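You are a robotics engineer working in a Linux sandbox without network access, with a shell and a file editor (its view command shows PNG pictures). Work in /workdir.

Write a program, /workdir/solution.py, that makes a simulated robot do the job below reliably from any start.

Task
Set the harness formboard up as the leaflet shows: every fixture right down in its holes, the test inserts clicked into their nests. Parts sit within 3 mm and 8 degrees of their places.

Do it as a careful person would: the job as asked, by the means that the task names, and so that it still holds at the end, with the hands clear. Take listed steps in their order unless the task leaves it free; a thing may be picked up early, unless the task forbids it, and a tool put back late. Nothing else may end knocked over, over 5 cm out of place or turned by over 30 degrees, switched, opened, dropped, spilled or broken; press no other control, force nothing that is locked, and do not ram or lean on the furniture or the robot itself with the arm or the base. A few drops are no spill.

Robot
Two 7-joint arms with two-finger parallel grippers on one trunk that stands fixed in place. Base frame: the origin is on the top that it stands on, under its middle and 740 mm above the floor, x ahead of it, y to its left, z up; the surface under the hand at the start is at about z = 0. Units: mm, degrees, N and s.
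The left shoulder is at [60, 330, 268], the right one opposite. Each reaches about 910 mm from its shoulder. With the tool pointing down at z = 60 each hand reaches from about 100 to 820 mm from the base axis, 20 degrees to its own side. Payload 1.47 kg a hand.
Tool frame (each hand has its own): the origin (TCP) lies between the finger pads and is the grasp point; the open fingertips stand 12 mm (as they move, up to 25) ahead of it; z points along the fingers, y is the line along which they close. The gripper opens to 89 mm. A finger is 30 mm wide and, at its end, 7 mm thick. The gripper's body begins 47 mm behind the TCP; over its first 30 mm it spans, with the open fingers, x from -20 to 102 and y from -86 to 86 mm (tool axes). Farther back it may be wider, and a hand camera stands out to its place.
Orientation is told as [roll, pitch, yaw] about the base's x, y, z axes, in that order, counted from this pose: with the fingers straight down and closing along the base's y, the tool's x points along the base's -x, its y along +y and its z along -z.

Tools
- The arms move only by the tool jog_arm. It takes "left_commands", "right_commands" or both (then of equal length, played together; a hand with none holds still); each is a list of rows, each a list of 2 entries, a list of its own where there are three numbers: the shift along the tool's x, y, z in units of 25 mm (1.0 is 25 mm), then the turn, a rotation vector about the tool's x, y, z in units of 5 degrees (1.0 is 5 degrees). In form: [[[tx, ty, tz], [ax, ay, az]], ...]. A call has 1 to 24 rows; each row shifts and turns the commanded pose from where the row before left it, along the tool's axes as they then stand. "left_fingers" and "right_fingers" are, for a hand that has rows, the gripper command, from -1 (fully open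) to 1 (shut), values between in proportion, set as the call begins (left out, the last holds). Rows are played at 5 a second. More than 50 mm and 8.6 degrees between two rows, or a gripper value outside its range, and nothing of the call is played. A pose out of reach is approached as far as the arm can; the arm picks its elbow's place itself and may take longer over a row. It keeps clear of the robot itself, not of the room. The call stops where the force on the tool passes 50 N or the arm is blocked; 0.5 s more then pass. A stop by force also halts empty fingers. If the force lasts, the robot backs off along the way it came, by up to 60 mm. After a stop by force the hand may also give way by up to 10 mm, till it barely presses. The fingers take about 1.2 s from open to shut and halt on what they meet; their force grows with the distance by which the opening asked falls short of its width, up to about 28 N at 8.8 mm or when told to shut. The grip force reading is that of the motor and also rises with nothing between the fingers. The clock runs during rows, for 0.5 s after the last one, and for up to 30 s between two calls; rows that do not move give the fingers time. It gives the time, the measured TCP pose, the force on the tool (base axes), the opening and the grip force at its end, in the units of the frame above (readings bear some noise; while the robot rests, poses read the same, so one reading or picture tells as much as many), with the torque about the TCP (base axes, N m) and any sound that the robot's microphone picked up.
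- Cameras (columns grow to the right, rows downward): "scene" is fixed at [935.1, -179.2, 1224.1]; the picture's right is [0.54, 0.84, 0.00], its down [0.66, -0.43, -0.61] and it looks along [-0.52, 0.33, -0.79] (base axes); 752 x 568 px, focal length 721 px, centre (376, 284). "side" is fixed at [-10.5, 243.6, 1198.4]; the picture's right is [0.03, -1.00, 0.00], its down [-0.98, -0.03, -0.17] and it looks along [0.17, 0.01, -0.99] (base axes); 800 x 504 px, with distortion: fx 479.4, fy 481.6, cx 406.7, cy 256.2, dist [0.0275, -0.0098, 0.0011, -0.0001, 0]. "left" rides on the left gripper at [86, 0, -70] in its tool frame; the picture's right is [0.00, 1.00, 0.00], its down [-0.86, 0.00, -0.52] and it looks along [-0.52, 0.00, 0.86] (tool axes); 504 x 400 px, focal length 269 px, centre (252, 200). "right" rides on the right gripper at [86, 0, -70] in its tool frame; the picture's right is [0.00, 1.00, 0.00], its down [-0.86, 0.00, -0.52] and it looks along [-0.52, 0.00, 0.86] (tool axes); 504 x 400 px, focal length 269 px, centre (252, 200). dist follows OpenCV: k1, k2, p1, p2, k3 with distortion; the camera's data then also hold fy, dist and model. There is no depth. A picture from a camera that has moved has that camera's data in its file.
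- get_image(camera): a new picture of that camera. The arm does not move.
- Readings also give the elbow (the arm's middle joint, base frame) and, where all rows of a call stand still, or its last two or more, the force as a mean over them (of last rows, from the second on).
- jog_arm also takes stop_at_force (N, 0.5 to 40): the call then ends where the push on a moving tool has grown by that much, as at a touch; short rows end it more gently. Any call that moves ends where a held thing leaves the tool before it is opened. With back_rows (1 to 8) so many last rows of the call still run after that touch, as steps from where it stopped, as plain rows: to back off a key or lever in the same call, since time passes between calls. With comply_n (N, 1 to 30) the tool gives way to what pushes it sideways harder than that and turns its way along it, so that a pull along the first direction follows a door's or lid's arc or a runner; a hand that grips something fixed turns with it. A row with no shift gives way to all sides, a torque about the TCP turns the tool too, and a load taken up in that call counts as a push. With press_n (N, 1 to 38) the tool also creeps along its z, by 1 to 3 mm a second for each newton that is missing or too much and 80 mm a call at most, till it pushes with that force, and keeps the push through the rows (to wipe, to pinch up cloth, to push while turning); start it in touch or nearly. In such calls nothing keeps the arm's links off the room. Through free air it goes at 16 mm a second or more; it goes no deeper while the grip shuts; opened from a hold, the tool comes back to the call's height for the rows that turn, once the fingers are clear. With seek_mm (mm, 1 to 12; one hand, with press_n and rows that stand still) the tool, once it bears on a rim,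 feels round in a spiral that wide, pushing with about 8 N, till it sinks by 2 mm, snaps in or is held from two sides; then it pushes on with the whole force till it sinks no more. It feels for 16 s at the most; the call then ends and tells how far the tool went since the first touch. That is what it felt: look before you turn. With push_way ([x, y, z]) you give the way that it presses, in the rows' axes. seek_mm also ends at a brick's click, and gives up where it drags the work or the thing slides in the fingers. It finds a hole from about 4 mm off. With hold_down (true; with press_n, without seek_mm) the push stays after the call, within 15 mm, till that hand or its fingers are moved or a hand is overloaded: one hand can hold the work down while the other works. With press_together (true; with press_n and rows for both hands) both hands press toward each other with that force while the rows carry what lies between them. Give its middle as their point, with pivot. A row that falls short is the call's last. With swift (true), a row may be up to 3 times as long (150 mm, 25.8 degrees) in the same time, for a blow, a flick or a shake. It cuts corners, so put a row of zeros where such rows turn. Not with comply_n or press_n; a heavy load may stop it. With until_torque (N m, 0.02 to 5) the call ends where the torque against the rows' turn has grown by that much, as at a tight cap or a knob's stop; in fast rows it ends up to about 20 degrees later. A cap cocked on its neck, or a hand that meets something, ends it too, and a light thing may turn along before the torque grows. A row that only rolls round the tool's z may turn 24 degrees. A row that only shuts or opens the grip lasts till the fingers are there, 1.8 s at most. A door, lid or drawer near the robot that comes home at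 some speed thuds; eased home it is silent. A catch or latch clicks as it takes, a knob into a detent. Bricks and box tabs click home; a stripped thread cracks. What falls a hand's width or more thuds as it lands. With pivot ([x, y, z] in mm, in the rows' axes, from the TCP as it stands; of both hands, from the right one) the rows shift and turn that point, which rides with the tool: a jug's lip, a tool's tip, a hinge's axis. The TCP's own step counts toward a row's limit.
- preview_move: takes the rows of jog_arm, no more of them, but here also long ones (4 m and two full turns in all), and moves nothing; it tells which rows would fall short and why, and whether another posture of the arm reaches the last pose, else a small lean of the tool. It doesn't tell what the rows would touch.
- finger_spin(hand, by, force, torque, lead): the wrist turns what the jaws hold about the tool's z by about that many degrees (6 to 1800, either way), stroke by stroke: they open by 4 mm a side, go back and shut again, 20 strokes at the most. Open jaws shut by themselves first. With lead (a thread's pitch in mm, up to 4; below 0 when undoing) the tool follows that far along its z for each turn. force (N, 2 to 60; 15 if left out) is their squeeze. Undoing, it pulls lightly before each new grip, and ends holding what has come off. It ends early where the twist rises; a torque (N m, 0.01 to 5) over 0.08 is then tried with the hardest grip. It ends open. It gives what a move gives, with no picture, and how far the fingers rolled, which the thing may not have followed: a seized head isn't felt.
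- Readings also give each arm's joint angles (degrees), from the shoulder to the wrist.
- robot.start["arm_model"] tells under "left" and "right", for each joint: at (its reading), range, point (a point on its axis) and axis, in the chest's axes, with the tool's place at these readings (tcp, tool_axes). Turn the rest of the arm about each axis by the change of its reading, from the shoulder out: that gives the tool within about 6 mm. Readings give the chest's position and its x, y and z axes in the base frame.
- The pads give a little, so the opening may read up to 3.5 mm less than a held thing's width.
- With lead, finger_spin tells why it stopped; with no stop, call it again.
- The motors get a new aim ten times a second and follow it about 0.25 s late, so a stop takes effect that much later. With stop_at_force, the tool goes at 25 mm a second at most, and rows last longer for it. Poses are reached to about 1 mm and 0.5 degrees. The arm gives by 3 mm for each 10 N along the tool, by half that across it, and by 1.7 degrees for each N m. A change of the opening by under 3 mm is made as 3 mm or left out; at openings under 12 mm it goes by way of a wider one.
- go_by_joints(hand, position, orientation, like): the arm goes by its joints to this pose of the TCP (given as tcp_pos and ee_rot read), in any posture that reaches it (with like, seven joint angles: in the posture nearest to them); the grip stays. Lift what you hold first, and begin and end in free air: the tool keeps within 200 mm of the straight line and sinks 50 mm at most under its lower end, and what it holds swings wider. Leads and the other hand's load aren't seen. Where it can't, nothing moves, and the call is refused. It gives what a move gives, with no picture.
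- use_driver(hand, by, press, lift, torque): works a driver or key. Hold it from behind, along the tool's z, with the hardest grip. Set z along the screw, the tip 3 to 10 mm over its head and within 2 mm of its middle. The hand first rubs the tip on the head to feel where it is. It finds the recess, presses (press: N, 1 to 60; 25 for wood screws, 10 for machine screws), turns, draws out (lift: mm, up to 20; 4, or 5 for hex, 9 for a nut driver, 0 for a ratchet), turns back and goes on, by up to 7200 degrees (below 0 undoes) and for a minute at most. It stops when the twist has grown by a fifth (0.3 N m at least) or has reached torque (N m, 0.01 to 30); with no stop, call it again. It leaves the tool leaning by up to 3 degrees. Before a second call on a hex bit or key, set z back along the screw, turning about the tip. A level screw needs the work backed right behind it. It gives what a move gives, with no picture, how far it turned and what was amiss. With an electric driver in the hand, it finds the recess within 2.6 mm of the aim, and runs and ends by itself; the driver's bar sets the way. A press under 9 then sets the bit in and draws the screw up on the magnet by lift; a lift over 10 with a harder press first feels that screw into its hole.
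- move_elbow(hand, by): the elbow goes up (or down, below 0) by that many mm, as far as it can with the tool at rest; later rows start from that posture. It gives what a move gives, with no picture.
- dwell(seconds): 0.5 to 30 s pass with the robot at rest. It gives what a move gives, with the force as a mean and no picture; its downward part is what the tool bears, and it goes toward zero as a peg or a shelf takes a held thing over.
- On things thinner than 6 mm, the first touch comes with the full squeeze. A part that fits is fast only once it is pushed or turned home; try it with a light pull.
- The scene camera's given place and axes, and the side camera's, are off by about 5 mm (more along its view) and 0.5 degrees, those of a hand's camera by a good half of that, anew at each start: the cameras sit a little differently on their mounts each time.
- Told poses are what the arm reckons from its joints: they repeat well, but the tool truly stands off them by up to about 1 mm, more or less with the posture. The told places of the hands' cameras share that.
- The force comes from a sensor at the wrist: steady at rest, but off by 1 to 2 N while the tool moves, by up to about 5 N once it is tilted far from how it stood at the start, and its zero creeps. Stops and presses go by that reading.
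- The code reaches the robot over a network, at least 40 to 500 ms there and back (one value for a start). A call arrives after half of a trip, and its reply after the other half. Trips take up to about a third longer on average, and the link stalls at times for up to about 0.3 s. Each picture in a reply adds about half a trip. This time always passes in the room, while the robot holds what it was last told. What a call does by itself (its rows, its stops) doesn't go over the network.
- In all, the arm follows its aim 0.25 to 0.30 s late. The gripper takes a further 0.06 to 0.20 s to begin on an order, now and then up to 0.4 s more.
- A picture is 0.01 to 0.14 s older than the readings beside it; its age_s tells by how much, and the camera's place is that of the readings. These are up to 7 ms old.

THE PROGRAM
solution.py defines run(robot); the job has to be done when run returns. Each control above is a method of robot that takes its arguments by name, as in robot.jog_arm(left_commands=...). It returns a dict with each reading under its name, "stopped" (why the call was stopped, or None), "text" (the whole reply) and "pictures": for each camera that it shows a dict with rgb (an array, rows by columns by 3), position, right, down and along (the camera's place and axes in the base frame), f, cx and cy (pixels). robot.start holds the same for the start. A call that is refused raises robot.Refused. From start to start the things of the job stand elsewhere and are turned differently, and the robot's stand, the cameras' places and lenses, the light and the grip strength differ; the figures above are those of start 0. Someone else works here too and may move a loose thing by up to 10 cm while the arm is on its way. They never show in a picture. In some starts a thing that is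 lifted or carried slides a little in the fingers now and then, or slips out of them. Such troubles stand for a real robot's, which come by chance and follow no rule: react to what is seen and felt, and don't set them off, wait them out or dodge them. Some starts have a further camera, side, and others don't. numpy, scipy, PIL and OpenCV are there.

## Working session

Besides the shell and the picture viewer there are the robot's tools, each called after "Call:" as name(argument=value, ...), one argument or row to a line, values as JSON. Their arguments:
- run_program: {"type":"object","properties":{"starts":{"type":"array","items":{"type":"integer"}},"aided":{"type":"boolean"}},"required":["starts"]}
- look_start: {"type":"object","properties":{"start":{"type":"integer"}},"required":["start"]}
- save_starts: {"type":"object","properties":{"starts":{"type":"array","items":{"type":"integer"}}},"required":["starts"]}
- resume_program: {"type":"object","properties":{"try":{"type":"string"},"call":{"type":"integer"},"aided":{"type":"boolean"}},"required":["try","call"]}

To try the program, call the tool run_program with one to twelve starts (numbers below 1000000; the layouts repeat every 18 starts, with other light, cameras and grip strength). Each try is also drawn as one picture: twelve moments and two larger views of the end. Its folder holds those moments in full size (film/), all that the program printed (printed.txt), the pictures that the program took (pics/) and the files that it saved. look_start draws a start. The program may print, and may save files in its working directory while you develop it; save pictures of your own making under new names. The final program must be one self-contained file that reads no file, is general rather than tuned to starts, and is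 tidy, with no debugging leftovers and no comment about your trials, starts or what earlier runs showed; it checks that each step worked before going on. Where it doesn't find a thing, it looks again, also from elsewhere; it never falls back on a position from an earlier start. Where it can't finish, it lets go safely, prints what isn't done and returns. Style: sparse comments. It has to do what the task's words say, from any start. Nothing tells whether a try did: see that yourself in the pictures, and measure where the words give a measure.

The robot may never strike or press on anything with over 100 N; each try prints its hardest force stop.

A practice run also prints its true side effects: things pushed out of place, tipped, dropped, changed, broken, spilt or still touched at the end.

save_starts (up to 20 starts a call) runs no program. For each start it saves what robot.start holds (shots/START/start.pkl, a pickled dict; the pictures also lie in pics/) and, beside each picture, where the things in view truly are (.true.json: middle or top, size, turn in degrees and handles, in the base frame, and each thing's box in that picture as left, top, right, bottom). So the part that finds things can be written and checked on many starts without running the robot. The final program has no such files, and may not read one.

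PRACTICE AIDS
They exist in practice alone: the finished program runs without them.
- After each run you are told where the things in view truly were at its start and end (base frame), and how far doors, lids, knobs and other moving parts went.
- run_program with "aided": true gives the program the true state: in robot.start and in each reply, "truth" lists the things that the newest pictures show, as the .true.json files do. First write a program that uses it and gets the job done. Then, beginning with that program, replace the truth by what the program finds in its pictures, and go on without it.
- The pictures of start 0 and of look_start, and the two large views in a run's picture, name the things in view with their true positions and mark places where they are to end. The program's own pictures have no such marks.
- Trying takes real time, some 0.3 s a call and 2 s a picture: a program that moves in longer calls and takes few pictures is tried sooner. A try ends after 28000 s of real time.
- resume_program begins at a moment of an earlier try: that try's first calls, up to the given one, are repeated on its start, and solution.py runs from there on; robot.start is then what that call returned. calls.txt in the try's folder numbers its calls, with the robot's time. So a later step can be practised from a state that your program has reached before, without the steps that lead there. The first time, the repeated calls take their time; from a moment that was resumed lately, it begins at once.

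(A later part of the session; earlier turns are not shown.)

```bash
cd /workdir && cat dev/src/g_arm.py dev/src/h_cell.py
```

```text
# ---------------------------------------------------------------- moving the arms

FAR = 60.0
SELF_MARGIN = 20.0


class Trouble(Exception):
    """A step did not go as planned."""


def clearance(spheres, things, floor=-np.inf):
    """The least distance, up to FAR, from each row of spheres to the floor and the things."""
    flat = spheres.reshape(-1, 4)
    best = np.minimum(flat[:, 2] - floor - flat[:, 3], FAR)
    for shape, T in things:
        world = apply(T, shape.vertices)
        outside = np.maximum(world.min(0) - flat[:, :3], flat[:, :3] - world.max(0)).max(1) - flat[:, 3]
        limit = np.repeat(best.reshape(len(spheres), -1).min(1), spheres.shape[1])
        near = np.flatnonzero(outside < limit)
        if len(near):
            best[near] = np.minimum(best[near], shape.distance(apply(inv(T), flat[near, :3])) - flat[near, 3])
    return best.reshape(len(spheres), -1).min(1)


class Arm:
    """One arm with its gripper and camera. `load` is the held part and its pose in the tool's frame."""

    def __init__(self, cell, hand):
        self.cell, self.hand, self.load, self.width = cell, hand, None, 0.0
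        start = cell.robot.start
        self.kin = Kinematics(start["arm_model"][hand], pose(start["chest position"], np.array(start["chest axes"]).T))
        self.column = (COLUMN, pose(self.kin.shoulder * [1, 1, 0]))
        self.mount = inv(self.T) @ camera_pose(start["pictures"][hand])
        self.aim, self.board = self.T, None

    def read(self, name):
        return np.array(self.cell.readings[f"{self.hand}_{name}"], float)

    @property
    def T(self):
        return pose(self.read("tcp_pos"), Rotation.from_euler("xyz", self.read("ee_rot"), degrees=True).as_matrix() @ DOWN)

    @property
    def q(self):
        return self.read("joint angles")

    @property
    def opening(self):
        return float(self.read("width"))

    @property
    def holding(self):
        return self.opening > self.width - 4.5

    @property
    def other(self):
        return next(arm for arm in self.cell.arms if arm is not self)

    @property
    def parking(self):
        return np.array([140 * self.kin.side * self.kin.sense, -5, 0, 105, 0, 70, 0])

    def hand_spheres(self, opening=None):
        spheres = [PALM, finger_spheres(self.opening if opening is None else opening)]
        if self.load:
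            part, T = self.load
            spheres.append(np.c_[apply(T, part.shape.points[::12]), np.ones(len(part.shape.points[::12]))])
        return np.vstack(spheres)

    def margins(self, q, hand, things, floor=0.0, other=None):
        """Clearance to the room and to the robot itself for rows of joint angles."""
        T, links = self.kin.spheres(q)
        front = np.concatenate([links[:, WRIST], carry(T, hand)], 1)
        whole = np.concatenate([links[:, 2:WRIST.start], front], 1)
        T2, links2 = self.other.kin.spheres(self.other.parking if other is None else other)
        coarse = whole[:, whole[0, :, 3] > 10]
        own = [clearance(whole, [(MAST, pose()), self.other.column]), clearance(front, [self.column]),
               sphere_gap(front[:, front[0, :, 3] > 10], links[:, UPPER_ARM]),
               sphere_gap(coarse, np.concatenate([links2, carry(T2, PALM)], 1))]
        return np.minimum(clearance(whole, things, 0), clearance(front, [], floor)), np.min(own, 0)

    def effort(self, q):
        """How awkward the postures are: near joint limits, swivelled or stretched."""
        slack = np.minimum(q - self.kin.low, self.kin.high - q)
        return (np.clip(1 - slack / 22, 0, 1) ** 2).sum(1) + (q[:, 2] / 50) ** 2 + np.clip(1 - q[:, 3] / 45, 0, 1)

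    def route(self, goal, things):
        """A chain of postures from here to the goal whose straight joins are all clear."""
        hand, ends = self.hand_spheres(), np.array([self.q, goal])
        tools = self.kin.forward(ends)[0]
        floor = min(self.cell.headroom, (carry(tools, hand) @ [0, 0, 1, -1]).min() - 8)
        room, own = self.margins(ends, hand, things, other=self.other.q)
        room, own = min(20, room.min() - 2), min(SELF_MARGIN + 12, own.min() - 2)

        def clear(q):
            a, b = self.margins(q, hand, things, floor - room, self.other.q)
            return (a > room) & (b > own)

        def joined(a, b):
            return clear(np.linspace(a, b, int(np.abs(a - b).max() / 3) + 3)[1:-1]).all()

        if joined(*ends):
            return ends
        nodes = [ends]
        for height in (40, 100, 200):
            q, ok = self.kin.solve(shifted(tools, Z * height), ends)
            nodes.append(q[ok])
        chance = np.random.default_rng(0)
        q = ends[0] + np.clip(chance.uniform(-0.2, 1.2, (160, 7)), 0, 1) * (ends[1] - ends[0])
        raised = chance.uniform([-65, 0, 90, 0, 50], [0, 0, 145, 0, 90], (160, 5))
        q[:, 1:6] += chance.random((160, 1)) * (raised - q[:, 1:6])
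        nodes.append(np.clip(q + chance.normal(0, 1, q.shape) * [10, 5, 0, 5, 0, 8, 15], self.kin.low + 9, self.kin.high - 9))
        nodes = np.vstack(nodes)
        nodes = nodes[clear(nodes) | (np.arange(len(nodes)) < 2)]
        cost = np.linalg.norm((nodes[:, None] - nodes) * [1, 1, 1, 1, 0.5, 0.5, 0.3], axis=2) + 30
        checked = set()
        for _ in range(250):
            length, before = dijkstra(cost, indices=1, return_predecessors=True)
            if np.isinf(length[0]):
                break
            chain = [0]
            while chain[-1] != 1:
                chain.append(before[chain[-1]])
            for i, j in zip(chain, chain[1:]):
                if (i, j) not in checked and not joined(nodes[i], nodes[j]):
                    cost[i, j] = cost[j, i] = 0
                    break
                checked.add((i, j))
            else:
                return nodes[chain]
        raise Trouble("no clear way for the arm")

    def legs(self, a, b):
        """The move from a to b, cut so that the tool goes nearly straight in each piece."""
        path = self.kin.forward(np.linspace(a, b, 9))[0][:, :3, 3]
        bulge = np.linalg.norm(path - np.linspace(path[0], path[-1], 9), axis=1).max()
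        if bulge < 90 and path[:, 2].min() > min(path[0, 2], path[-1, 2]) - 25 and np.abs(a - b).max() < 150:
            return [b]
        return self.legs(a, (a + b) / 2) + self.legs((a + b) / 2, b)

    def travel(self, goal, T=None):
        """Goes by the joints to a posture; T is its tool pose where that matters exactly."""
        if np.abs(goal - self.q).max() < 0.5:
            return
        chain = self.route(goal, self.cell.things())
        stops = [q for a, b in zip(chain, chain[1:]) for q in self.legs(a, b)]
        for q in stops:
            target = T if T is not None and q is stops[-1] else self.kin.forward(q)[0][0]
            angles = Rotation.from_matrix(target[:3, :3] @ DOWN).as_euler("xyz", degrees=True)
            reply = self.cell.call("go_by_joints", hand=self.hand, position=target[:3, 3].tolist(),
                                   orientation=angles.tolist(), like=q.tolist())
            self.aim = target
            if reply.get("stopped") or gap(self.T, target)[0] > 8:
                self.aim = self.T
                raise Trouble(f"the {self.hand} arm was stopped on its way: {reply.get('stopped')}")

    def park(self):
        if np.abs(self.q - self.parking)[:6].max() > 12:
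            self.travel(np.r_[self.parking[:6], self.q[6]])

    def rows(self, rows, **options):
        rows = [[(row[:3, 3] / 25).tolist(), (rotvec(row[:3, :3]) / 5).tolist()] for row in rows]
        return self.cell.call("jog_arm", **{f"{self.hand}_commands": rows}, **options)

    def jog(self, T, step=20.0, **options):
        """Goes straight to a pose; tells whether it got there."""
        length, angle = gap(self.aim, T)
        n = int(np.clip(np.ceil(max(length / step, angle / 5)), 1, 24))
        way = [blend(self.aim, T, i / n) for i in range(n + 1)]
        reply = self.rows([inv(a) @ b for a, b in zip(way, way[1:])], **options)
        arrived = not reply.get("stopped") and gap(self.T, T)[0] < 3.5
        self.aim = T if arrived else self.T
        return arrived

    def settle(self, T):
        """Goes to a pose and works off the sideways error of the joints."""
        arrived = self.jog(T, 8, stop_at_force=6)
        for _ in range(3):
            error = (T[:3, 3] - self.T[:3, 3]) * [1, 1, 0]
            if not arrived or np.linalg.norm(error) < 0.45:
                break
            arrived = self.jog(shifted(self.aim, 0.8 * error))
        return arrived

    def press(self, force, rows=5, **options):
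        """Pushes straight down."""
        reply = self.rows([pose()] * rows, press_n=force, push_way=(-self.T[2, :3]).tolist(), **options)
        self.aim = self.T
        return reply

    def open(self, opening):
        self.rows([pose()], **{f"{self.hand}_fingers": float(np.clip(1 - 2 * opening / FULL_OPENING, -1, 1))})

    def rise(self):
        """Goes straight up, gently at first, until the hand and its load are over everything on the bench."""
        missing = self.cell.headroom - (carry(self.T[None], self.hand_spheres())[0] @ [0, 0, 1, -1]).min()
        if missing < 10:
            return True
        top = shifted(self.aim, Z * missing)
        return self.jog(shifted(self.aim, Z * min(missing, 22)), 5, stop_at_force=20) and self.jog(top, 15)

    def look(self):
        self.cell.call("dwell", seconds=0.5)
        picture = self.cell.robot.get_image(camera=self.hand)["pictures"][self.hand]
        blockers = finger_shapes(self.T, self.opening) + self.cell.frame()
        spheres = np.vstack([self.kin.spheres(self.q)[1][0, :WRIST.start], self.other.spheres()])
        return View(picture, self.T @ self.mount, blockers, spheres)

    def spheres(self):
        T, links = self.kin.spheres(self.q)
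        return np.vstack([links[0], carry(T, PALM)[0], carry(T, finger_spheres(self.opening))[0]])

    def viewpoints(self, target, distance, slant, earlier=(), ignore=None, facing=None):
        """Postures, best first, that show the target from about that distance and slant, and from a new side."""
        choice = grid(range(0, 360, 15), (-25, -10, 5, 18, 31), (1, 1.25, 1.55))
        tools = np.array([pose(R=rot(Z, yaw) @ rot(Y, pitch) @ DOWN) for yaw, pitch, _ in choice])
        cameras = tools @ self.mount
        tools[:, :3, 3] = target - cameras[:, :3, 2] * choice[:, 2:] * distance - cameras[:, :3, 3]
        q, ok = self.kin.postures(tools)
        if not ok.any():
            return []
        q, choice, cameras = q[ok], choice[ok], tools[ok] @ self.mount
        room, own = self.margins(q, self.hand_spheres(), self.cell.things(), self.cell.headroom - 40)
        cost = (((np.degrees(np.arccos(-cameras[:, 2, 2])) - slant) / 18) ** 2 + 3 * (choice[:, 2] - 1) + self.effort(q)
                + np.abs(q - self.q).max(1) / 400 + np.clip(1 - room / 50, 0, 1) + np.clip(1 - own / 50, 0, 1))
        for view in earlier:
            cost += 3 * np.exp(-(np.linalg.norm(cameras[:, :3, 2] - unit(target - view.eye), axis=1) / 0.75) ** 2)
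        if facing is not None:
            cost += 12 * np.clip(0.7 + cameras[:, :3, 2] @ facing, 0, 1)
        spots = target + grid((-14, 14), (-14, 14), (-4, 12))
        things, found = self.cell.frame() + self.cell.things(ignore), []
        for k in np.argsort(cost)[:120]:
            if room[k] > 20 and own[k] > SELF_MARGIN + 12:
                found.append((cost[k] + 4 * (1 - in_sight(cameras[k, :3, 3], spots, things).mean()), k))
            if len(found) > 25:
                break
        return [(cost, q[k]) for cost, k in sorted(found)]


def camera_pose(picture):
    axes = np.c_[picture["right"], picture["down"], picture["along"]]
    return pose(picture["position"], Rotation.from_matrix(axes).as_matrix())


# ---------------------------------------------------------------- the work cell

class Cell:
    """The robot with what it knows of the bench."""

    def __init__(self, robot):
        self.robot, self.readings, self.heard = robot, dict(robot.start), []
        self.arms = [Arm(self, hand) for hand in HANDS]
        self.board, self.leaflet, self.racks, self.parts = None, None, [], []
        self.headroom, self.views = 310.0, []

    def call(self, name, **arguments):
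        try:
            reply = getattr(self.robot, name)(**arguments)
        except self.robot.Refused as refusal:
            raise Trouble(f"{name} was refused: {refusal}") from None
        self.readings.update(reply)
        self.heard.append(str(reply.get("heard", "")))
        return reply

    def frame(self):
        """The tall things that hide parts of the bench."""
        leaflet = [] if self.leaflet is None else [(LEAFLET, self.leaflet)]
        return [(MAST, pose()), *(arm.column for arm in self.arms), *leaflet]

    def furniture(self):
        if self.board is None:
            return []
        return [(BOARD, self.board), *((RACK, T) for T in self.racks), (LEAFLET, self.leaflet)]

    def things(self, *but):
        held = [arm.load[0] for arm in self.arms if arm.load]
        return self.furniture() + [(p.shape, p.T) for p in self.parts if p not in but and p not in held]

    def scene(self):
        picture = self.robot.get_image(camera="scene")["pictures"]["scene"]
        return View(picture, camera_pose(picture), self.frame(), np.vstack([arm.spheres() for arm in self.arms]), 5)

    def look_at(self, target, distance, slant, earlier=(), ignore=None, arms=None, facing=None):
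        """A picture of the target by whichever hand sees it best."""
        options = []
        for arm in arms or self.arms:
            idle = np.abs(arm.q - arm.parking)[:6].max() < 12
            postures = arm.viewpoints(target, distance, slant, earlier, ignore, facing)[:3]
            options += [(cost + 1.2 * idle, q, arm) for cost, q in postures]
        for _, q, arm in sorted(options, key=lambda option: option[0]):
            try:
                arm.other.park()
                arm.travel(q)
                self.views.append(arm.look())
                return self.views[-1]
            except Trouble as trouble:
                print("another viewpoint:", trouble)
        return None

    def find_furniture(self):
        for arm in self.arms:
            arm.jog(shifted(arm.T, Z * max(0, 380 - arm.T[2, 3])), 30)
        for arm in sorted(self.arms, key=lambda arm: -arm.kin.side * arm.T[1, 3]):
            arm.park()
        views = [self.scene()]
        for attempt in range(3):
            for arm in self.arms:
                target = np.array([380 - 40 * attempt, arm.kin.side * (200 - 80 * attempt), 0])
                views += filter(None, [self.look_at(target, 560, 10, views[1:], arms=[arm])])
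            for view in views:
                view.slack = 5
            board, fit = find_flat(BOARD, views, np.array([300, 0, 0]), (120, 440), range(-8, 9, 2))
            leaflet, _ = find_flat(LEAFLET, views, board[:3, 3] + [300, 0, 0], (120, 240), range(-20, 21, 2))
            board, fit = refine(BOARD, board, views, [(LEAFLET, leaflet)], flat_prior(board, 10, 2))
            print("furniture", board[:3, 3], fit, leaflet[:3, 3], _)
            if fit > 0.5 and _ > 0.45:
                self.board, self.leaflet, self.headroom = board, leaflet, 105.0
                self.racks = [board @ pose([0, y, 0]) for y in (-360, 360)]
                return views
        raise Trouble("the board and its leaflet were not found")

    def calibrate(self, arm):
        """Finds how the hand's camera truly sits, from pictures of the board's print."""
        views, tools = [], []
        nearest = np.clip(arm.kin.shoulder[1] - self.board[1, 3], -330, 330) * 0.1
        for shot in range(11):
            target = apply(self.board, [0, nearest + (-120, 120, 0, 60, -60)[shot % 5], BOARD_TOP])
            view = self.look_at(target, (270, 220)[shot % 2], (25, 38, 15)[shot % 3], views, arms=[arm])
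            if view:
                views.append(view)
                tools.append(arm.T)
            if view and len(views) >= 6:
                mount, board, agreeing = calibrate_camera(tools, views, arm.mount, self.board)
                print("  mount", (inv(arm.mount) @ mount)[:3, 3].round(2), board[:3, 3].round(2), rotvec(board[:3, :3]).round(2), len(agreeing))
                if len(agreeing) >= 5:
                    arm.mount, arm.board = mount, board
                    return views
        raise Trouble(f"the {arm.hand} camera could not be calibrated")

    def showing(self, point, distance):
        """The pictures, nearest first, that show a point from within that distance."""
        spots, things = point + grid((-8, 8), (-8, 8), [5]), self.things()
        views = sorted(self.views, key=lambda view: np.linalg.norm(view.eye - point))
        return [view for view in views
                if np.linalg.norm(view.eye - point) < distance and view.shows(spots, things).mean() > 0.7]

    def inspect(self, kind, centre):
        """Fits a part near the centre to close pictures from different sides."""
        views, things = self.showing(centre, 300)[:3], self.things()
        for _ in range(3):
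            if any(angle_between(a.eye - centre, b.eye - centre) > 50 for a, b in itertools.combinations(views, 2)):
                break
            views += filter(None, [self.look_at(centre, 220, 42, views)])
        if not views:
            return None
        T, fit = fit_part(kind, views, centre, 16, things)
        if np.abs(T[:3, 3] - centre).max() > 12 or fit < 0.45:
            T, fit = max((T, fit), fit_part(kind, views, T[:3, 3], 12, things), key=lambda found: found[1])
        note("inspect", kind, centre, "->", T[:3, 3], round(fit, 2), len(views))
        if fit < 0.33:
            return None
        T = squared(SHAPES[kind], T, views, things)
        return Part(kind, self.find_mouth(T, views) if kind == "insert" else T, fit)

    def find_mouth(self, T, views):
        """The insert's pose with its z through the open end."""
        faces, things = [Z, -Z, Y, -Y], self.things()
        for wanted in faces + [None]:
            values = [openness(T, face, views, things) for face in faces]
            if wanted is None or max(value or 0 for value in values) > OPEN_END + 0.04:
                break
            if openness(T, wanted, views, things) is None and T[2, :3] @ wanted > -0.5:
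                normal = T[:3, :3] @ wanted
                views += filter(None, [self.look_at(T[:3, 3], 210, 48 * (1 - abs(normal[2])), facing=normal)])
        note("mouth", [value and round(value, 2) for value in values])
        mouth = faces[np.argmax([OPEN_END if value is None else value for value in values])]
        T = T @ pose(R=np.c_[X, np.cross(mouth, X), mouth])
        return squared(INSERT, refine(INSERT, T, views, things)[0], views, things)

    def missing(self, kind):
        return sum(name == kind for name, _, _ in PLAN) - sum(part.kind == kind for part in self.parts)

    def gather(self, kind, chart, tried, least):
        """Takes a closer look at the likeliest places of a kind's missing parts."""
        def fresh(point):
            return all(np.linalg.norm((point - p)[:2]) > 14 for p in tried + [part.place for part in self.parts])

        wanted, rough, found = self.missing(kind), [], []
        for point in [point for point in chart.peaks(kind) if fresh(point)][:8 + 2 * wanted]:
            views = self.showing(point, 600)[:3]
            if views:
                rough.append(Part(kind, *fit_part(kind, views, point + 5 * Z, 16, self.things())))
        for guess in sorted(rough, key=lambda part: -part.fit):
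            if guess.fit < least or sum(part.fit > 0.55 for part in found) >= wanted:
                break
            if fresh(guess.place) and not any(guess.overlaps(other) for other in self.parts):
                tried.append(guess.place)
                part = self.inspect(kind, guess.place)
                if part and not any(part.overlaps(other) for other in self.parts):
                    found.append(part)
                    self.parts.append(part)
        for part in sorted(found, key=lambda part: -part.fit)[wanted:]:
            self.parts.remove(part)

    def survey(self, near=None):
        """Looks over the bench, beginning near a place if one is given, until no part is missing."""
        self.views, tried = [], {kind: [] for kind in SHAPES}
        chart = Chart([335, self.board[1, 3]], (375, 655), self.furniture())
        spheres = np.c_[chart.points, np.zeros(len(chart.points))][:, None]
        interest = (clearance(spheres, self.frame()) > 5) * np.where(np.abs(chart.points[:, 2] - BOARD_TOP - 15) < 1, 0.4, 1)
        interest *= np.exp(-(((chart.points - self.board[:3, 3]) / [330, 640, 999]) ** 4).sum(1))
        if near is not None:
            interest = (interest > 0) * (0.03 * interest + np.exp(-np.sum((chart.points - near) ** 2, 1) / 130 ** 2))
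        for attempt, shots in enumerate((9, 4, 5, 5, 5) if near is None else (2, 3, 7, 5, 5)):
            for _ in range(shots):
                target = chart.next_target(interest, 90 if shots > 6 else 40)
                view = self.look_at(target, 340, 12 + 6 * attempt, self.showing(target, 450)[:3])
                if view:
                    chart.add(view)
            for kind in sorted(SHAPES, key=lambda kind: PAINTS[kind][1][0], reverse=True):
                if self.missing(kind):
                    self.gather(kind, chart, tried[kind], 0.3 - 0.05 * attempt)
            if not any(map(self.missing, SHAPES)):
                return
```

```bash
cd /workdir && cat dev/src/i_grips.py dev/src/j_plan.py
```

```text
# ---------------------------------------------------------------- ways to hold a part

def patch(x, y, z):
    """Points a millimetre apart over (low, high) ranges; a single number is a half size."""
    return grid(*[np.arange(-s, s + 0.1) if np.isscalar(s) else np.arange(s[0], s[1] + 0.1) for s in (x, y, z)])


def fork_faces(span):
    ends = np.vstack([patch(2, (y - 2, y + 2), 0) for y in (-span, span)])
    return [(X, 16, patch(0, span + 4.5, (-18, -7)), 0), (Y, 2 * span + 12, patch(6.5, 0, (-18, -7)), 0), (Z, 63, ends, 1.5)]


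# Where the pads may bear: closing direction, width, the points of the two faces, and a cost.
FACES = {NEST: [(s * Y, 40, patch(23, 0, (-3, 15)), 0) for s in (1, -1)] + [(s * X, 48, patch(0, 19, (-3, 15)), 0) for s in (1, -1)],
         INSERT: [(X, 22, patch(0, 13, 14), 0), (Y, 28, patch(10, 0, 14), 0), (Z, 30, patch(10, 13, 0), 0.5)],
         POST: [(Y, 10, patch(0, 0, (-6, 26)), 0), (Y, 19, patch(0, 0, (-16.5, -8.5)), 0), (Z, 58, patch(3, 3, 0), 2)],
         SLEEVE: [(Y, 26.8, patch(0, 0, 12.5), 0), (Z, 26, patch(9, 9, 0), 0.5)],
         WIDE_FORK: fork_faces(13), NARROW_FORK: fork_faces(9)}


def likenesses(shape, T):
    """The poses that look the same as T."""
    step = {NEST: 360, POST: 15, SLEEVE: 15}.get(shape, 180)
    if step == 15 and abs(T[2, 2]) < 0.98:
        side, step = unit(np.cross(Z, T[:3, 2])), 180
        T = pose(T[:3, 3], np.c_[np.cross(side, T[:3, 2]), side, T[:3, 2]])
    turns = [rot(Z, spin) for spin in range(0, 360, step)]
    return T @ all_poses([(0, 0, 0)], turns + [R @ rot(Y, 180) for R in turns if shape is SLEEVE])


class Grips:
    """Tool poses in a part's frame, with the jaws' widths and costs. Those of one family differ only in place."""

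    def __init__(self, poses, widths, costs, families):
        self.poses, self.widths, self.costs, self.families = map(np.array, (poses, widths, costs, families))


@functools.cache
def grips_of(shape):
    rows = []
    for family, ((y, width, points, extra), pitch) in enumerate(itertools.product(FACES[shape], range(0, 181, 15))):
        z = rot(y, pitch) @ (X if y[2] else -Z)
        x = np.cross(y, z)
        u, v, hand = points @ x, points @ z, np.vstack([finger_spheres(width), PALM[:7]])
        for side, depth in grid(np.arange(-12, 13, 2 if width != 10 and np.ptp(v) < 32 else 4), np.arange(4, 29, 1.25)):
            side, tip = side + u.mean(), v.min() + depth
            held = (np.abs(u - side) < 14.5) & (v < tip - 0.7)
            spread = np.sqrt(u[held].var() + v[held].var()) if held.any() else 0
            H = pose(side * x + (tip - tip_reach(width)) * z, np.c_[x, y, z])
            if spread > 2.1 and clearance(carry(H[None], hand), [(shape, pose())])[0] > -0.3:
                lever = np.linalg.norm(points[held].mean(0)[:2])
                cost = 4 / spread + lever / 25 + abs(u[held].mean() - side) / 30 + 0.04 * max(0, 12 - depth)
                rows.append((H, width, cost + extra, family))
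    return Grips(*zip(*rows))


# ---------------------------------------------------------------- choosing how to move a part

FLIP = pose(R=rot(Z, 180))
# The part's height over its seat at which it meets its holes, and the height up to which it may be let go.
ENTRY = {NEST: (12, 6.5), INSERT: (11, 5), POST: (12, 6.5), SLEEVE: (36, 22), WIDE_FORK: (12, 6.5), NARROW_FORK: (12, 6.5)}
PLAYS = (6.0, 3.0)
# A hand at a part: the part's pose, the tool's, the jaws' play, and the pose and posture from which it comes down.
Stance = namedtuple("Stance", "arm part tool width play top posture")


def finger_room(tools, widths, play, things):
    room = np.full(len(tools), FAR)
    for width in np.unique(widths):
        spheres = np.vstack([finger_spheres(width), finger_spheres(width + 2 * play), PALM[:7] + [0, 0, 0, 3]])
        for k in np.array_split(np.flatnonzero(widths == width), len(tools) // 2000 + 1):
            if len(k):
                room[k] = clearance(carry(tools[k], spheres), things, 0)
    return room


def lowest_tips(tools, widths):
    tips = tools[..., 2, 3] + tools[..., 2, 2] * tip_reach(widths)
    return tips - 15 * np.abs(tools[..., 2, 0]) - (widths / 2 + 7) * np.abs(tools[..., 2, 1])


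def reach_costs(arm, tools, things):
    """How awkward the tool poses are for an arm; infinite where it can't take them."""
    cost = np.full(len(tools), np.inf)
    index = np.flatnonzero(np.linalg.norm(tools[:, :3, 3] - 200 * tools[:, :3, 2] - arm.kin.shoulder, axis=1) < 800)
    if len(index):
        q, ok = arm.kin.postures(tools[index])
        index, q = index[ok], q[ok]
    if len(index):
        room, own = arm.margins(q, PALM, things)
        awkward = arm.effort(q) + np.clip(1 - room / 25, 0, 1) + 2 * np.clip(1 - own / 50, 0, 1)
        cost[index] = np.where((room > 0) & (own > SELF_MARGIN - 4), awkward, np.inf)
    return cost


class Site:
    """Poses of a part at one place, and what it costs each hand, either way round, to hold it there by each grip.

    At a seat, `entry` tells how far above it the part may be let go where the fingers need the room."""

    def __init__(self, cell, shape, poses, things, grips=None, use=True, entry=None, plays=PLAYS):
        self.cell, self.shape, self.poses, self.things, self.plays = cell, shape, poses, things, plays
        self.grips = grips = grips or grips_of(shape)
        self.tools = poses[:, None] @ grips.poses
        widths = np.broadcast_to(grips.widths, self.tools.shape[:2])
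        self.rises, self.entry = np.zeros(widths.shape), entry[0] if entry else 0
        if entry:
            surface = poses[0, 2, 3] + shape.low[2] + (entry[0] if shape is not SLEEVE else 0)
            self.rises = np.maximum(surface + 2 - lowest_tips(self.tools, widths), 2.0 * (shape is INSERT))
            self.tools[..., 2, 3] += self.rises
            use = use & (self.rises <= entry[1])
        tilt, roll = np.degrees(np.arccos(np.clip(-self.tools[..., 2, 2], -1, 1))), np.abs(self.tools[..., 2, 1])
        use = use & (tilt < 68) & (roll < (0.2 if shape in (POST, SLEEVE) else 0.65)) & (lowest_tips(self.tools, widths) > 1.4)
        near = [(s, T) for s, T in things if s.distance(apply(inv(T), poses[:1, :3, 3]))[0] < 130]
        cost = np.full(widths.shape, np.inf)
        for k, play in enumerate(plays):
            todo = use & (cost > 0.7)
            room = finger_room(self.tools[todo], widths[todo], play, near)
            cost[todo] = np.minimum(cost[todo], np.where(room > 1.4, 1.2 / np.maximum(room, 1) + 0.6 * k, np.inf))
        cost += 0.5 * (tilt / 45) ** 2 + 2 * roll + self.rises / 20
        self.costs = np.tile(cost, (2, 2, 1, 1))
        groups = [(p, members) for family in np.unique(grips.families)
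                  for members in [np.flatnonzero(grips.families == family)]
                  for p in np.flatnonzero(np.isfinite(cost[:, members]).any(1))]
        if groups:
            tools = np.array([self.tools[p, m[(cost[p, m] + grips.costs[m]).argmin()]] for p, m in groups])
            for a, arm in enumerate(cell.arms):
                reach = reach_costs(arm, np.vstack([tools, tools @ FLIP]), things).reshape(2, -1)
                for (p, members), both in zip(groups, reach.T):
                    self.costs[a, :, p, members] += both

    @property
    def best(self):
        """The least cost for each hand, way round and grip."""
        return self.costs.min(2)

    @property
    def usable(self):
        return np.isfinite(self.costs).any((0, 1, 2))

    def stance(self, a, flip, grip):
        """The checked stance for a choice of hand, way round and grip, or None."""
        costs, arm, width = self.costs[a, flip], self.cell.arms[a], self.grips.widths[grip]
        for p in np.argsort(costs[:, grip])[:4]:
            if np.isinf(costs[p, grip]):
                break
            tool = self.tools[p, grip] @ (FLIP if flip else pose())
            room = [finger_room(tool[None], np.array([width]), play, self.things)[0] for play in self.plays]
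            play = self.plays[0 if room[0] > min(3, room[-1]) - 0.3 else -1]
            way = way_down(arm, tool, width + 2 * play, max(self.entry - self.rises[p, grip], 0), self.things)
            if way:
                return Stance(arm, shifted(self.poses[p], Z * self.rises[p, grip]), tool, width, play, *way)
            alike = (self.grips.families == self.grips.families[grip])
            costs[p, alike] += 0.15
            costs[p, alike & (np.linalg.norm(self.grips.poses - self.grips.poses[grip], axis=(1, 2)) < 3.5)] = np.inf
        return None


def way_down(arm, tool, opening, depth, things):
    """The pose over the bench from which the tool can come down in the plane of its fingers, and the posture there."""
    q, ok = arm.kin.postures(tool[None])
    if not ok[0]:
        return None
    up = unit(Z - tool[2, 1] * tool[:3, 1])
    hand = np.vstack([PALM + [0, 0, 0, 2], finger_spheres(opening)])
    height = max(arm.cell.headroom - (carry(tool[None], hand)[0] @ [0, 0, 1, -1]).min(), depth + 40) / up[2]
    outward = unit((tool[:3, 3] - arm.kin.shoulder) * [1, 1, 0])
    for aside in (0, -100 * tool[:3, 2] * [1, 1, 0], 60 * outward, -60 * outward):
        middle = shifted(tool, up * (depth + 25))
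        top = shifted(tool, up * height + aside)
        way = np.array([blend(tool, middle, s) for s in (0, 0.3, 0.6)] + [blend(middle, top, s) for s in np.linspace(0, 1, 6)])
        path, ok = arm.kin.solve(way, np.repeat(q, len(way), 0))
        if ok.all():
            room, own = arm.margins(path, hand, things)
            if room.min() > 1.2 and room[-1] > 10 and own.min() > SELF_MARGIN:
                return top, path[-1]
    return None


def choose(*sites, rounds=40):
    """The cheapest checked stances at the sites that share one hand and grip, with their cost."""
    for _ in range(rounds):
        total = sum(site.best for site in sites) + sites[0].grips.costs
        choice = np.unravel_index(total.argmin(), total.shape)
        if np.isinf(total[choice]):
            break
        stances = [site.stance(*choice) for site in sites]
        if all(stances):
            return total[choice], stances
    return np.inf, None


def estimate(*sites):
    return (sum(site.best for site in sites) + sites[0].grips.costs).min()


def free_spots(cell, part, ground):
    """Roomy places on the table, or on a rack too where `ground` is None, well apart and best first."""
    points = grid(np.arange(130, 641, 15), cell.board[1, 3] + np.arange(-555, 556, 15), [0])
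    room, things = np.full(len(points), 110.0), cell.things(part) + cell.frame()
    for shape, T in things:
        inside = (shape.high - np.abs(apply(inv(T), points)))[:, :2].min(1)
        on_top = (inside > 35) & (shape is RACK and ground is None)
        points[on_top, 2] = RACK_TOP
        distance = shape.distance(apply(inv(T), points * [1, 1, 0] + 14 * Z)) + 25 * (shape in (RACK, BOARD))
        room = np.where(on_top, room, np.minimum(room, distance))
    radii = np.array([np.linalg.norm((points - arm.kin.shoulder)[:, :2], axis=1) for arm in cell.arms])
    score = np.where(room > 65, room - np.abs(radii - 470).min(0) / 6 - np.abs(points[:, 1] - cell.board[1, 3]) / 20, -np.inf)
    spots = []
    while len(spots) < 5 and np.isfinite(score.max()):
        spots.append(points[score.argmax()])
        score[np.linalg.norm(points - spots[-1], axis=1) < 170] = -np.inf
    return spots


# The sides that may be up when a part is put down on the way, with a cost for the risk that it topples.
STATIONS = {NEST: [(Z, 0.5), (Y, 0), (-Y, 0)], INSERT: [(Z, 0), (X, 0), (Y, 0)], POST: [(Z, 1), (X, 1)], SLEEVE: [(Z, 0)],
            WIDE_FORK: [(X, 0), (Z, 1)], NARROW_FORK: [(X, 0), (Z, 1)]}


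def station_sites(cell, part, source, seat):
    """Places to put a part down, cheapest first with the further move to its seat, as (cost, poses)."""
    shape, things, options = part.shape, cell.things(part), []
    for up, risk in STATIONS[shape]:
        R = align(up, Z)
        for spot in free_spots(cell, part, 0 if up is Z and shape in PINS else None):
            place = spot - Z * ((shape.vertices @ R[2]).min() - 0.3)
            yaws = [0] if up is Z and shape in (POST, SLEEVE) else range(0, 180 if up is Z and shape is not NEST else 360, 30)
            poses = np.array([likenesses(shape, pose(place, rot(Z, yaw) @ R)) for yaw in yaws])
            legs = []
            for end in (source, seat):
                costs = Site(cell, shape, np.vstack(poses), things, end.grips, end.usable, plays=PLAYS[:1]).costs
                costs = costs.reshape(2, 2, *poses.shape[:2], -1).min(3) + (end.best + end.grips.costs)[:, :, None]
                legs.append(costs.min((0, 1, 3)))
                if np.isinf(legs[0]).all():
                    break
            else:
                options += zip(legs[0] + np.minimum(legs[1], 14 - 2 * up[2]) + risk, poses)
    return sorted((option for option in options if np.isfinite(option[0])), key=lambda option: option[0])
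```

```bash
cd /workdir && cat dev/src/k_job.py dev/src/z_run.py; cat dev/build.sh; cat dev/dl.py
```

```text
# ---------------------------------------------------------------- the job

def held_prior(T, tool, slide, swing):
    """Between the pads a part can only slide and swing in their plane."""
    return T, tool[:3, :3], (slide, 0.6, slide, 0.8, swing, 0.8)


def nearest_likeness(shape, T, goal):
    """The pose that looks like the goal and is least turned from T."""
    if shape in (POST, SLEEVE):
        axis = goal[:3, 2] * (-1 if shape is SLEEVE and goal[:3, 2] @ T[:3, 2] < 0 else 1)
        return pose(goal[:3, 3], align(T[:3, 2], axis) @ T[:3, :3])
    return min(likenesses(shape, goal), key=lambda U: gap(T, U)[1])


class Job(Cell):
    """Takes the parts to their seats, one by one."""

    def seat(self, slot):
        _, place, turn = PLAN[slot]
        return self.board @ pose(place, rot(Z, turn))

    def open_slots(self, kind):
        """A kind's empty seats; an insert's needs its nest and a sleeve's its post."""
        filled = {part.slot for part in self.parts}
        under = {"insert": 3, "sleeve": 2}.get(kind)
        return [slot for slot, (name, _, _) in enumerate(PLAN)
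                if name == kind and slot not in filled and (not under or slot - under in filled)]

    def source_site(self, part, without=None):
        return Site(self, part.shape, likenesses(part.shape, part.T), self.things(part, without))

    def seat_site(self, part, slot, grips=None, without=None):
        poses = likenesses(part.shape, self.seat(slot))
        return Site(self, part.shape, poses, self.things(part, without), grips, entry=ENTRY[part.shape], plays=PLAYS[1:])

    def advance(self, kind):
        """Makes the next move for a kind: a part to its seat, or else to a better place, or another out of the way."""
        if self.missing(kind) > 0:
            self.survey()
        slots = self.open_slots(kind)
        parts = [part for part in self.parts if part.kind == kind and part.slot is None]
        if not parts:
            raise Trouble(f"no loose {kind} was found")
        sources, seats = [self.source_site(part) for part in parts], [self.seat_site(parts[0], slot) for slot in slots]
        costs = np.array([[min(estimate(source, seat), 12) + part.failures for seat in seats] for part, source in zip(parts, sources)])
        i, j = min(zip(*linear_sum_assignment(costs)), key=lambda pair: costs[pair])
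        part, source, slot = parts[i], sources[i], slots[j]
        seat = self.seat_site(part, slot)
        cost, stances = choose(source, seat)
        note("plan", kind, part.place, "slot", slot, "cost", round(cost, 1))
        if stances and (cost < 4 or not part.mishandled):
            self.pick(part, stances[0])
            return self.put_in(stances[0].arm, slot)
        if not self.move_aside(part, source, seat):
            self.make_room(part, slot, choose(seat)[1] is None)

    def move_aside(self, part, source, seat):
        """Puts a part down where it can be taken better; tells whether there was such a place."""
        if not seat.usable.any() or not source.usable.any():
            return False
        for cost, poses in station_sites(self, part, source, seat)[:6]:
            stances = choose(source, Site(self, part.shape, poses, self.things(part), use=source.usable))[1]
            if stances:
                note("station", poses[0][:3, 3], poses[0][2, :3], round(cost, 1))
                self.pick(part, stances[0])
                self.put_down(stances[0].arm, poses)
                return True
        return False

    def make_room(self, part, slot, at_seat):
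        """Moves a loose part that stands in the way of another."""
        spot = self.seat(slot)[:3, 3] if at_seat else part.place
        near = [p for p in self.parts if p is not part and p.slot is None and np.linalg.norm(p.place - spot) < 150]
        for other in sorted(near, key=lambda p: np.linalg.norm(p.place - spot)):
            source = self.source_site(other)
            if self.move_aside(other, source, source):
                return
        part.failures += 5
        raise Trouble(f"no way was found to move the {part.kind}")

    def lose(self, part):
        self.parts.remove(part)
        self.lost = part.place

    def pick(self, part, stance):
        arm, shape, opening = stance.arm, part.shape, stance.width + 2 * stance.play
        part.failures += 1
        arm.other.park()
        arm.open(opening)
        arm.travel(stance.posture, stance.top)
        view, things = arm.look(), self.things(part)
        view.slack = 0.3
        seen, fit = refine(shape, stance.part, [view], things, (stance.part, np.eye(3), (1.5, 1.5, 0.3, 0.5, 0.5, 2)))
        paint = paint_share(part.kind, seen, [view], things)
        note("pick", part.kind, arm.hand, stance.width, "tilt", round(angle_between(stance.tool[:3, 2], -Z)), "seen", seen[:3, 3] - stance.part[:3, 3], round(gap(seen, stance.part)[1], 1), round(fit, 2), round(paint, 2))
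        hidden = view.shows(apply(seen, shape.points), things).mean() < 0.4
        if not hidden and (fit < 0.3 or gap(seen, stance.part)[0] > 3.5):
            self.lose(part)
            raise Trouble(f"the {part.kind} is no longer where it was")
        seen = stance.part if hidden else seen
        tool = seen @ inv(stance.part) @ stance.tool
        up = unit(Z - tool[2, 1] * tool[:3, 1])
        self.views = []
        down = arm.jog(shifted(tool, up * 25), 5, stop_at_force=8) and arm.settle(shifted(tool, up * 12))
        down = down and (arm.jog(shifted(arm.aim, -up * 12), 3, stop_at_force=5) or gap(arm.T, tool)[0] < 2.5)
        if down:
            arm.open(0)
        note("  grasp", down, arm.T[:3, 3] - tool[:3, 3], arm.opening)
        if not down or not -3.5 < arm.opening - stance.width < 1.5:
            arm.open(opening)
            self.lose(part)
            raise Trouble(f"the {part.kind} was not gripped")
        G, closing = inv(arm.T) @ seen, stance.part[:3, :3].T @ stance.tool[:3, 1]
        arm.load, arm.width = (part, pose(G[:3, 3] * [1, 0, 1], align(G[:3, :3] @ closing, Y) @ G[:3, :3])), stance.width
        if not arm.rise() or not arm.holding:
            raise Trouble(f"the {part.kind} did not come up")

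    def held_grip(self, arm):
        return Grips([inv(arm.load[1])], [arm.width], [0.0], [0])

    def carry_to(self, arm, site):
        """Brings the held part over a site; returns the stance there."""
        site.costs[1 - self.arms.index(arm)] = site.costs[:, 1] = np.inf
        stances = choose(site)[1]
        if not stances:
            raise Trouble(f"the {arm.load[0].kind} can't be put there as it is held")
        arm.travel(stances[0].posture, stances[0].top)
        if not arm.holding:
            raise Trouble(f"the {arm.load[0].kind} slipped out")
        return stances[0]

    def look_at_board(self, arm, part):
        """A picture, and the motion from the board as it is known to the board as that picture shows it."""
        view, known = arm.look(), arm.board
        view.slack = 0.01
        things = [(p.shape, arm.T @ arm.load[1] if arm.load and p is arm.load[0] else p.T) for p in self.parts]
        local, fit = refine(BOARD, known, [view], things, (known, np.eye(3), (0.8, 0.8, 0.5, 0.05, 0.05, 0.15)), (4, 3, 2, 1.5, 1.5))
        correction = (local if fit > 0.4 else known) @ inv(self.board)
        note("  board", apply(correction, part.place) - apply(known @ inv(self.board), part.place), round(fit, 2))
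        return view, correction

    def look_at_load(self, arm, view):
        """Finds how the part sits between the pads; it may have slid or swung."""
        part, G = arm.load
        tool, things = arm.T, self.things()
        T, fit = refine(part.shape, tool @ G, [view], things, held_prior(tool @ G, tool, 0.5, 2))
        poses = np.array([tool @ pose([x, 0, z], rot(Y, a)) @ G
                          for x, z, a in grid(range(-12, 13, 2), range(-12, 17, 2), range(-36, 37, 6))])
        for k in np.argsort(-search(part.shape, [view], poses, np.zeros((1, 3)), 1.2, things)[:, 0])[:3]:
            U, other = refine(part.shape, poses[k], [view], things, held_prior(poses[k], tool, 3, 8))
            if other > fit + 0.1:
                T, fit = U, other - 0.1
        new = inv(tool) @ T
        note("  load", new[:3, 3] - G[:3, 3], rotvec(new[:3, :3] @ G[:3, :3].T), round(fit, 2))
        if fit < 0.25:
            raise Trouble(f"the {part.kind} can't be made out in the hand")
        arm.load = part, new

    def put_in(self, arm, slot):
        part = arm.load[0]
        shape, (entry, highest) = part.shape, ENTRY[part.shape]
        self.heard, stance = [], None
        for attempt in range(4):
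            if stance is None:
                stance = self.carry_to(arm, self.seat_site(part, slot, self.held_grip(arm)))
            goal = nearest_likeness(shape, stance.part, self.seat(slot))
            part.T = goal
            if not arm.jog(shifted(arm.board @ inv(self.board) @ goal, Z * (entry + 10)) @ inv(arm.load[1]), 5, stop_at_force=6):
                raise Trouble(f"the {part.kind} met something over its seat")
            view, correction = self.look_at_board(arm, part)
            before = arm.load[1]
            self.look_at_load(arm, view)
            if gap(before, arm.load[1])[0] > 2.5 or gap(before, arm.load[1])[1] > 5:
                arm.rise()
                stance = None
                continue
            goal = nearest_likeness(shape, arm.T @ arm.load[1], correction @ goal)
            if self.lower_in(arm, goal, entry, highest):
                break
            arm.jog(shifted(arm.aim, Z * (entry + 8)), 4, stop_at_force=20)
            if not arm.holding:
                raise Trouble(f"the {part.kind} slipped out")
        else:
            raise Trouble(f"the {part.kind} did not go in")
        self.let_go(arm, stance.play)
        self.confirm(arm, part, slot)

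    def lower_in(self, arm, goal, entry, highest):
        """Lowers the held part into its holes; tells whether it is seen to be in them."""
        part, G = arm.load
        tool, surface = goal @ inv(G), goal[2, 3] + part.shape.low[2] + (entry if part.shape is not SLEEVE else 0)
        rise = np.clip(surface + 1.5 - lowest_tips(tool, arm.width), 2.0 if part.shape is INSERT else 0.5, highest)
        arm.settle(shifted(tool, Z * (entry + 2.5)))
        error = arm.T[:3, 3] - tool[:3, 3]
        arrived = arm.jog(shifted(arm.aim, Z * (rise - error[2])), 1.5, stop_at_force=3.5)
        height = arm.T[2, 3] - tool[2, 3]
        note("  lower", error, arrived, "height", round(height, 1), "rise", round(rise, 1), arm.read("contact_force"))
        if not arrived and height > max(rise + 2, entry - 4):
            reply = arm.press(9, 2, seek_mm=4)
            note("  seek", arm.T[:3, 3] - tool[:3, 3], reply.get("stopped"))
        if not arm.holding:
            raise Trouble(f"the {part.kind} slipped out")
        view, correction = self.look_at_board(arm, part)
        self.look_at_load(arm, view)
        T = arm.T @ arm.load[1]
        off = T[:3, 3] - goal[:3, 3]
        note("  in", off, round(gap(T, nearest_likeness(part.shape, T, goal))[1], 1))
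        return off[2] < entry - 3 and np.hypot(*off[:2]) < 3 and gap(T, nearest_likeness(part.shape, T, goal))[1] < 7

    def let_go(self, arm, play):
        part, G = arm.load
        part.T, arm.load = arm.T @ G, None
        arm.open(arm.width + 2 * play)
        self.call("dwell", seconds=0.5)
        self.views = []
        arm.rise()

    def seating(self, part, slot, views):
        """How high a part stands over its seat, its tilt, and how well the pictures bear that out."""
        goal, things = self.seat(slot), self.things(part)
        fits = [refine(part.shape, T, views, things, (T, np.eye(3), (0.4, 0.4, 3, 2, 2, 1)))
                for T in (shifted(goal, Z * height) for height in (0, 4, 8, 12))]
        T, fit = max(fits, key=lambda found: found[1] - 0.01 * abs(found[0][2, 3] - goal[2, 3]))
        note("  seating", part.kind, T[:3, 3] - goal[:3, 3], round(angle_between(T[:3, 2], Z), 1), round(fit, 2))
        return T[2, 3] - goal[2, 3], angle_between(T[:3, 2], Z), fit

    def confirm(self, arm, part, slot):
        """Checks that the part has dropped home, and clicks an insert in."""
        view, correction = self.look_at_board(arm, part)
        view.T = inv(correction) @ view.T
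        height, tilt, fit = self.seating(part, slot, [view])
        if part.shape is INSERT or abs(height) > 1.5 or tilt > 4 or fit < 0.4:
            views = [view]
            for _ in range(1 + (fit < 0.4)):
                views += filter(None, [self.look_at(part.place, 200, 35, views, part)])
            height, tilt, fit = self.seating(part, slot, views)
            if part.shape is INSERT and (openness(self.seat(slot), Z, views, self.things(part)) or 1) < OPEN_END:
                fit = 0
        if not (abs(height - (part.shape is INSERT)) < 2.5 and tilt < 6 and fit > 0.3):
            self.lose(part)
            raise Trouble(f"the {part.kind} is not right down in its seat")
        part.T, part.slot = self.seat(slot), slot
        if part.shape is INSERT and not any("snap" in sound for sound in self.heard):
            self.click(part)

    def click(self, part):
        """Presses an insert home with the shut fingertips across its rim."""
        tools = [pose(apply(part.T, Z * 15), part.T[:3, :3] @ rot(Z, half + yaw) @ DOWN @ rot(X, lean))
                 @ pose([0, -7 * np.sign(lean), -tip_reach(0)])
                 for half, yaw, lean in grid((0, 180), (0, -20, 20), (0, -12, 12, -24, 24, -36, 36))]
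        tools, things = np.array(tools), self.things(part)
        bias = (1 + tools[:, 2, 2]) * 15 + np.abs(tools[:, :3, 0] @ part.T[:3, 1])
        options = [(cost, k, arm) for arm in self.arms for k, cost in
                   enumerate(reach_costs(arm, tools, things) + bias + (np.abs(arm.q - arm.parking)[:6].max() < 12))]
        for cost, k, arm in sorted(options, key=lambda option: option[0]):
            way = np.isfinite(cost) and way_down(arm, tools[k], 0, 0, things)
            if way:
                break
        else:
            raise Trouble("the insert can't be reached to press it")
        arm.other.park()
        arm.open(0)
        arm.travel(way[1], way[0])
        correction = self.look_at_board(arm, part)[1]
        tool = correction @ tools[k]
        arm.jog(shifted(tool, Z * 15), 5, stop_at_force=5)
        arm.settle(shifted(tool, Z * 6))
        arm.jog(shifted(arm.aim, -Z * 10), 1, stop_at_force=3)
        touch = arm.T[2, 3] - tool[2, 3]
        for force in (20, 30, 38):
            if abs(touch) < 3.5 and not any("snap" in sound for sound in self.heard):
                arm.press(force, 8)
                note("  press", force, round(touch, 1), arm.T[:3, 3] - tool[:3, 3], arm.read("contact_force"), self.heard[-1])
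        arm.rise()
        part.clicked = any("snap" in sound for sound in self.heard)
        if not part.clicked:
            raise Trouble("the insert did not click")

    def put_down(self, arm, poses):
        part = arm.load[0]
        stance = self.carry_to(arm, Site(self, part.shape, poses, self.things(part), self.held_grip(arm)))
        arm.jog(shifted(stance.tool, Z * 15), 5, stop_at_force=5)
        self.look_at_load(arm, arm.look())
        tool = stance.part @ inv(arm.load[1])
        arm.jog(shifted(tool, Z * 5), 3, stop_at_force=5)
        arm.jog(shifted(tool, -Z * 2), 0.7, stop_at_force=2)
        note("  down", arm.T[:3, 3] - tool[:3, 3], arm.read("contact_force"))
        self.let_go(arm, stance.play)
        self.parts.remove(part)
        found = self.inspect(part.kind, part.place)
        if found and found.fit > 0.4:
            self.parts.append(found)
        else:
            self.lost = part.place

    def recover(self):
        """Gets the hands empty and clear, and finds what has strayed."""
        for arm in self.arms:
            if arm.load and not arm.holding:
                part, G = arm.load
                part.T, arm.load = arm.T @ G, None
                self.lose(part)
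            arm.rise()
            if arm.load:
                part = arm.load[0]
                T = arm.T @ arm.load[1]
                here = Site(self, part.shape, T[None], [], self.held_grip(arm))
                for _, poses in station_sites(self, part, here, here)[:4]:
                    try:
                        self.put_down(arm, poses)
                        break
                    except Trouble as trouble:
                        print(trouble)
        if self.lost is not None:
            near, self.lost = self.lost, None
            self.survey(near)

    def do(self):
        self.lost = None
        self.find_furniture()
        for arm in self.arms[::-1]:
            self.calibrate(arm)
        self.board = pose(blend(*(arm.board for arm in self.arms), 0.5)[:3, 3] * [1, 1, 0],
                          rot(Z, np.mean([rotvec(arm.board[:3, :3])[2] for arm in self.arms])))
        self.racks = [self.board @ pose([0, y, 0]) for y in (-360, 360)]
        self.survey()
        for kind in SHAPES:
            for _ in range(3 + 4 * len(self.open_slots(kind))):
                try:
                    self.recover()
                    if not self.open_slots(kind):
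                        break
                    self.advance(kind)
                except Trouble as trouble:
                    print("TROUBLE", trouble)
        for arm in self.arms:
            arm.park()
        print("open:", [PLAN[s][0] for kind in SHAPES for s in self.open_slots(kind)], "t", self.readings["t"])


def run(robot):
    Job(robot).do()
cd /workdir && cat dev/src/[a-z]_*.py > solution.py && python -c "import solution" && rm -rf __pycache__
import pickle,glob,json,time,sys
for _f in sorted(glob.glob('/workdir/dev/src/[a-y]_*.py')): exec(compile(open(_f).read(),_f,'exec'))
np.set_printoptions(suppress=True,precision=2,linewidth=170)
def told(c): return pose(c['position'],Rotation.from_matrix(np.c_[c['right'],c['down'],c['along']]).as_matrix())
def tool(d,h): return pose(d[h+'_tcp_pos'],Rotation.from_euler('xyz',d[h+'_ee_rot'],degrees=True).as_matrix()@DOWN)
def overlay(view,items,size=140,S=3,centre=None,flip=False):
    c=view.project(items[0][1][:3,3] if centre is None else centre); o=np.round(c-size/2).astype(int)
    im=cv2.warpAffine(view.rgb[...,::-1].copy(),np.array([[S,0,(-o[0]+.5)*S-.5],[0,S,(-o[1]+.5)*S-.5]],float),(int(size*S),int(size*S)),flags=cv2.INTER_CUBIC)
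    for sh,T in items:
        for u in view.edges(sh,T)[1]:
            x,y=np.round((u-o+.5)*S-.5).astype(int); cv2.circle(im,(int(x),int(y)),1,(255,0,255),-1)
    return im
def sheet(ims,cols,name='dev/v/a.png'):
    ims=list(ims)
    while len(ims)%cols: ims.append(np.zeros_like(ims[0]))
    cv2.imwrite('/workdir/'+name,np.vstack([np.hstack(ims[i:i+cols]) for i in range(0,len(ims),cols)]))
def picfile(f):
    c=json.load(open(f[:-4]+'.json')); c=c.get('camera',c) if isinstance(c.get('camera'),dict) else c
    c['rgb']=cv2.imread(f)[...,::-1].copy(); return c
def draw(view,items,S=1.0,others=()):
    im=cv2.resize(view.rgb[...,::-1],None,fx=S,fy=S,interpolation=cv2.INTER_CUBIC)
    for sh,T in items:
        for u in view.edges(sh,T,others)[1]:
            x,y=np.round((u+.5)*S-.5).astype(int); cv2.circle(im,(int(x),int(y)),1 if S>1.3 else 0,(255,0,255),-1)
    return im
def undump(d):
    v=View(dict(rgb=d['rgb'],f=d['f'],cx=d['centre'][0]+.5,cy=d['centre'][1]+.5),d['T'],[(globals()[n],T) for n,T in d['blockers']],d['spheres'],d['slack']); return v
def data(n):
    return pickle.load(open(sorted(glob.glob(f'/workdir/runs/*_start{n}/data.pkl'))[-1],'rb'))
def kind_of(t):
    n=t['name']; return next(k for k in SHAPES if all(w in n for w in k.split()))
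def furn(d): return [(BOARD,d['board']),*((RACK,d['board']@pose([0,y,0])) for y in (-360,360))]
STARTS=(0,1,2,4,5,7,9,10,13,16)
```

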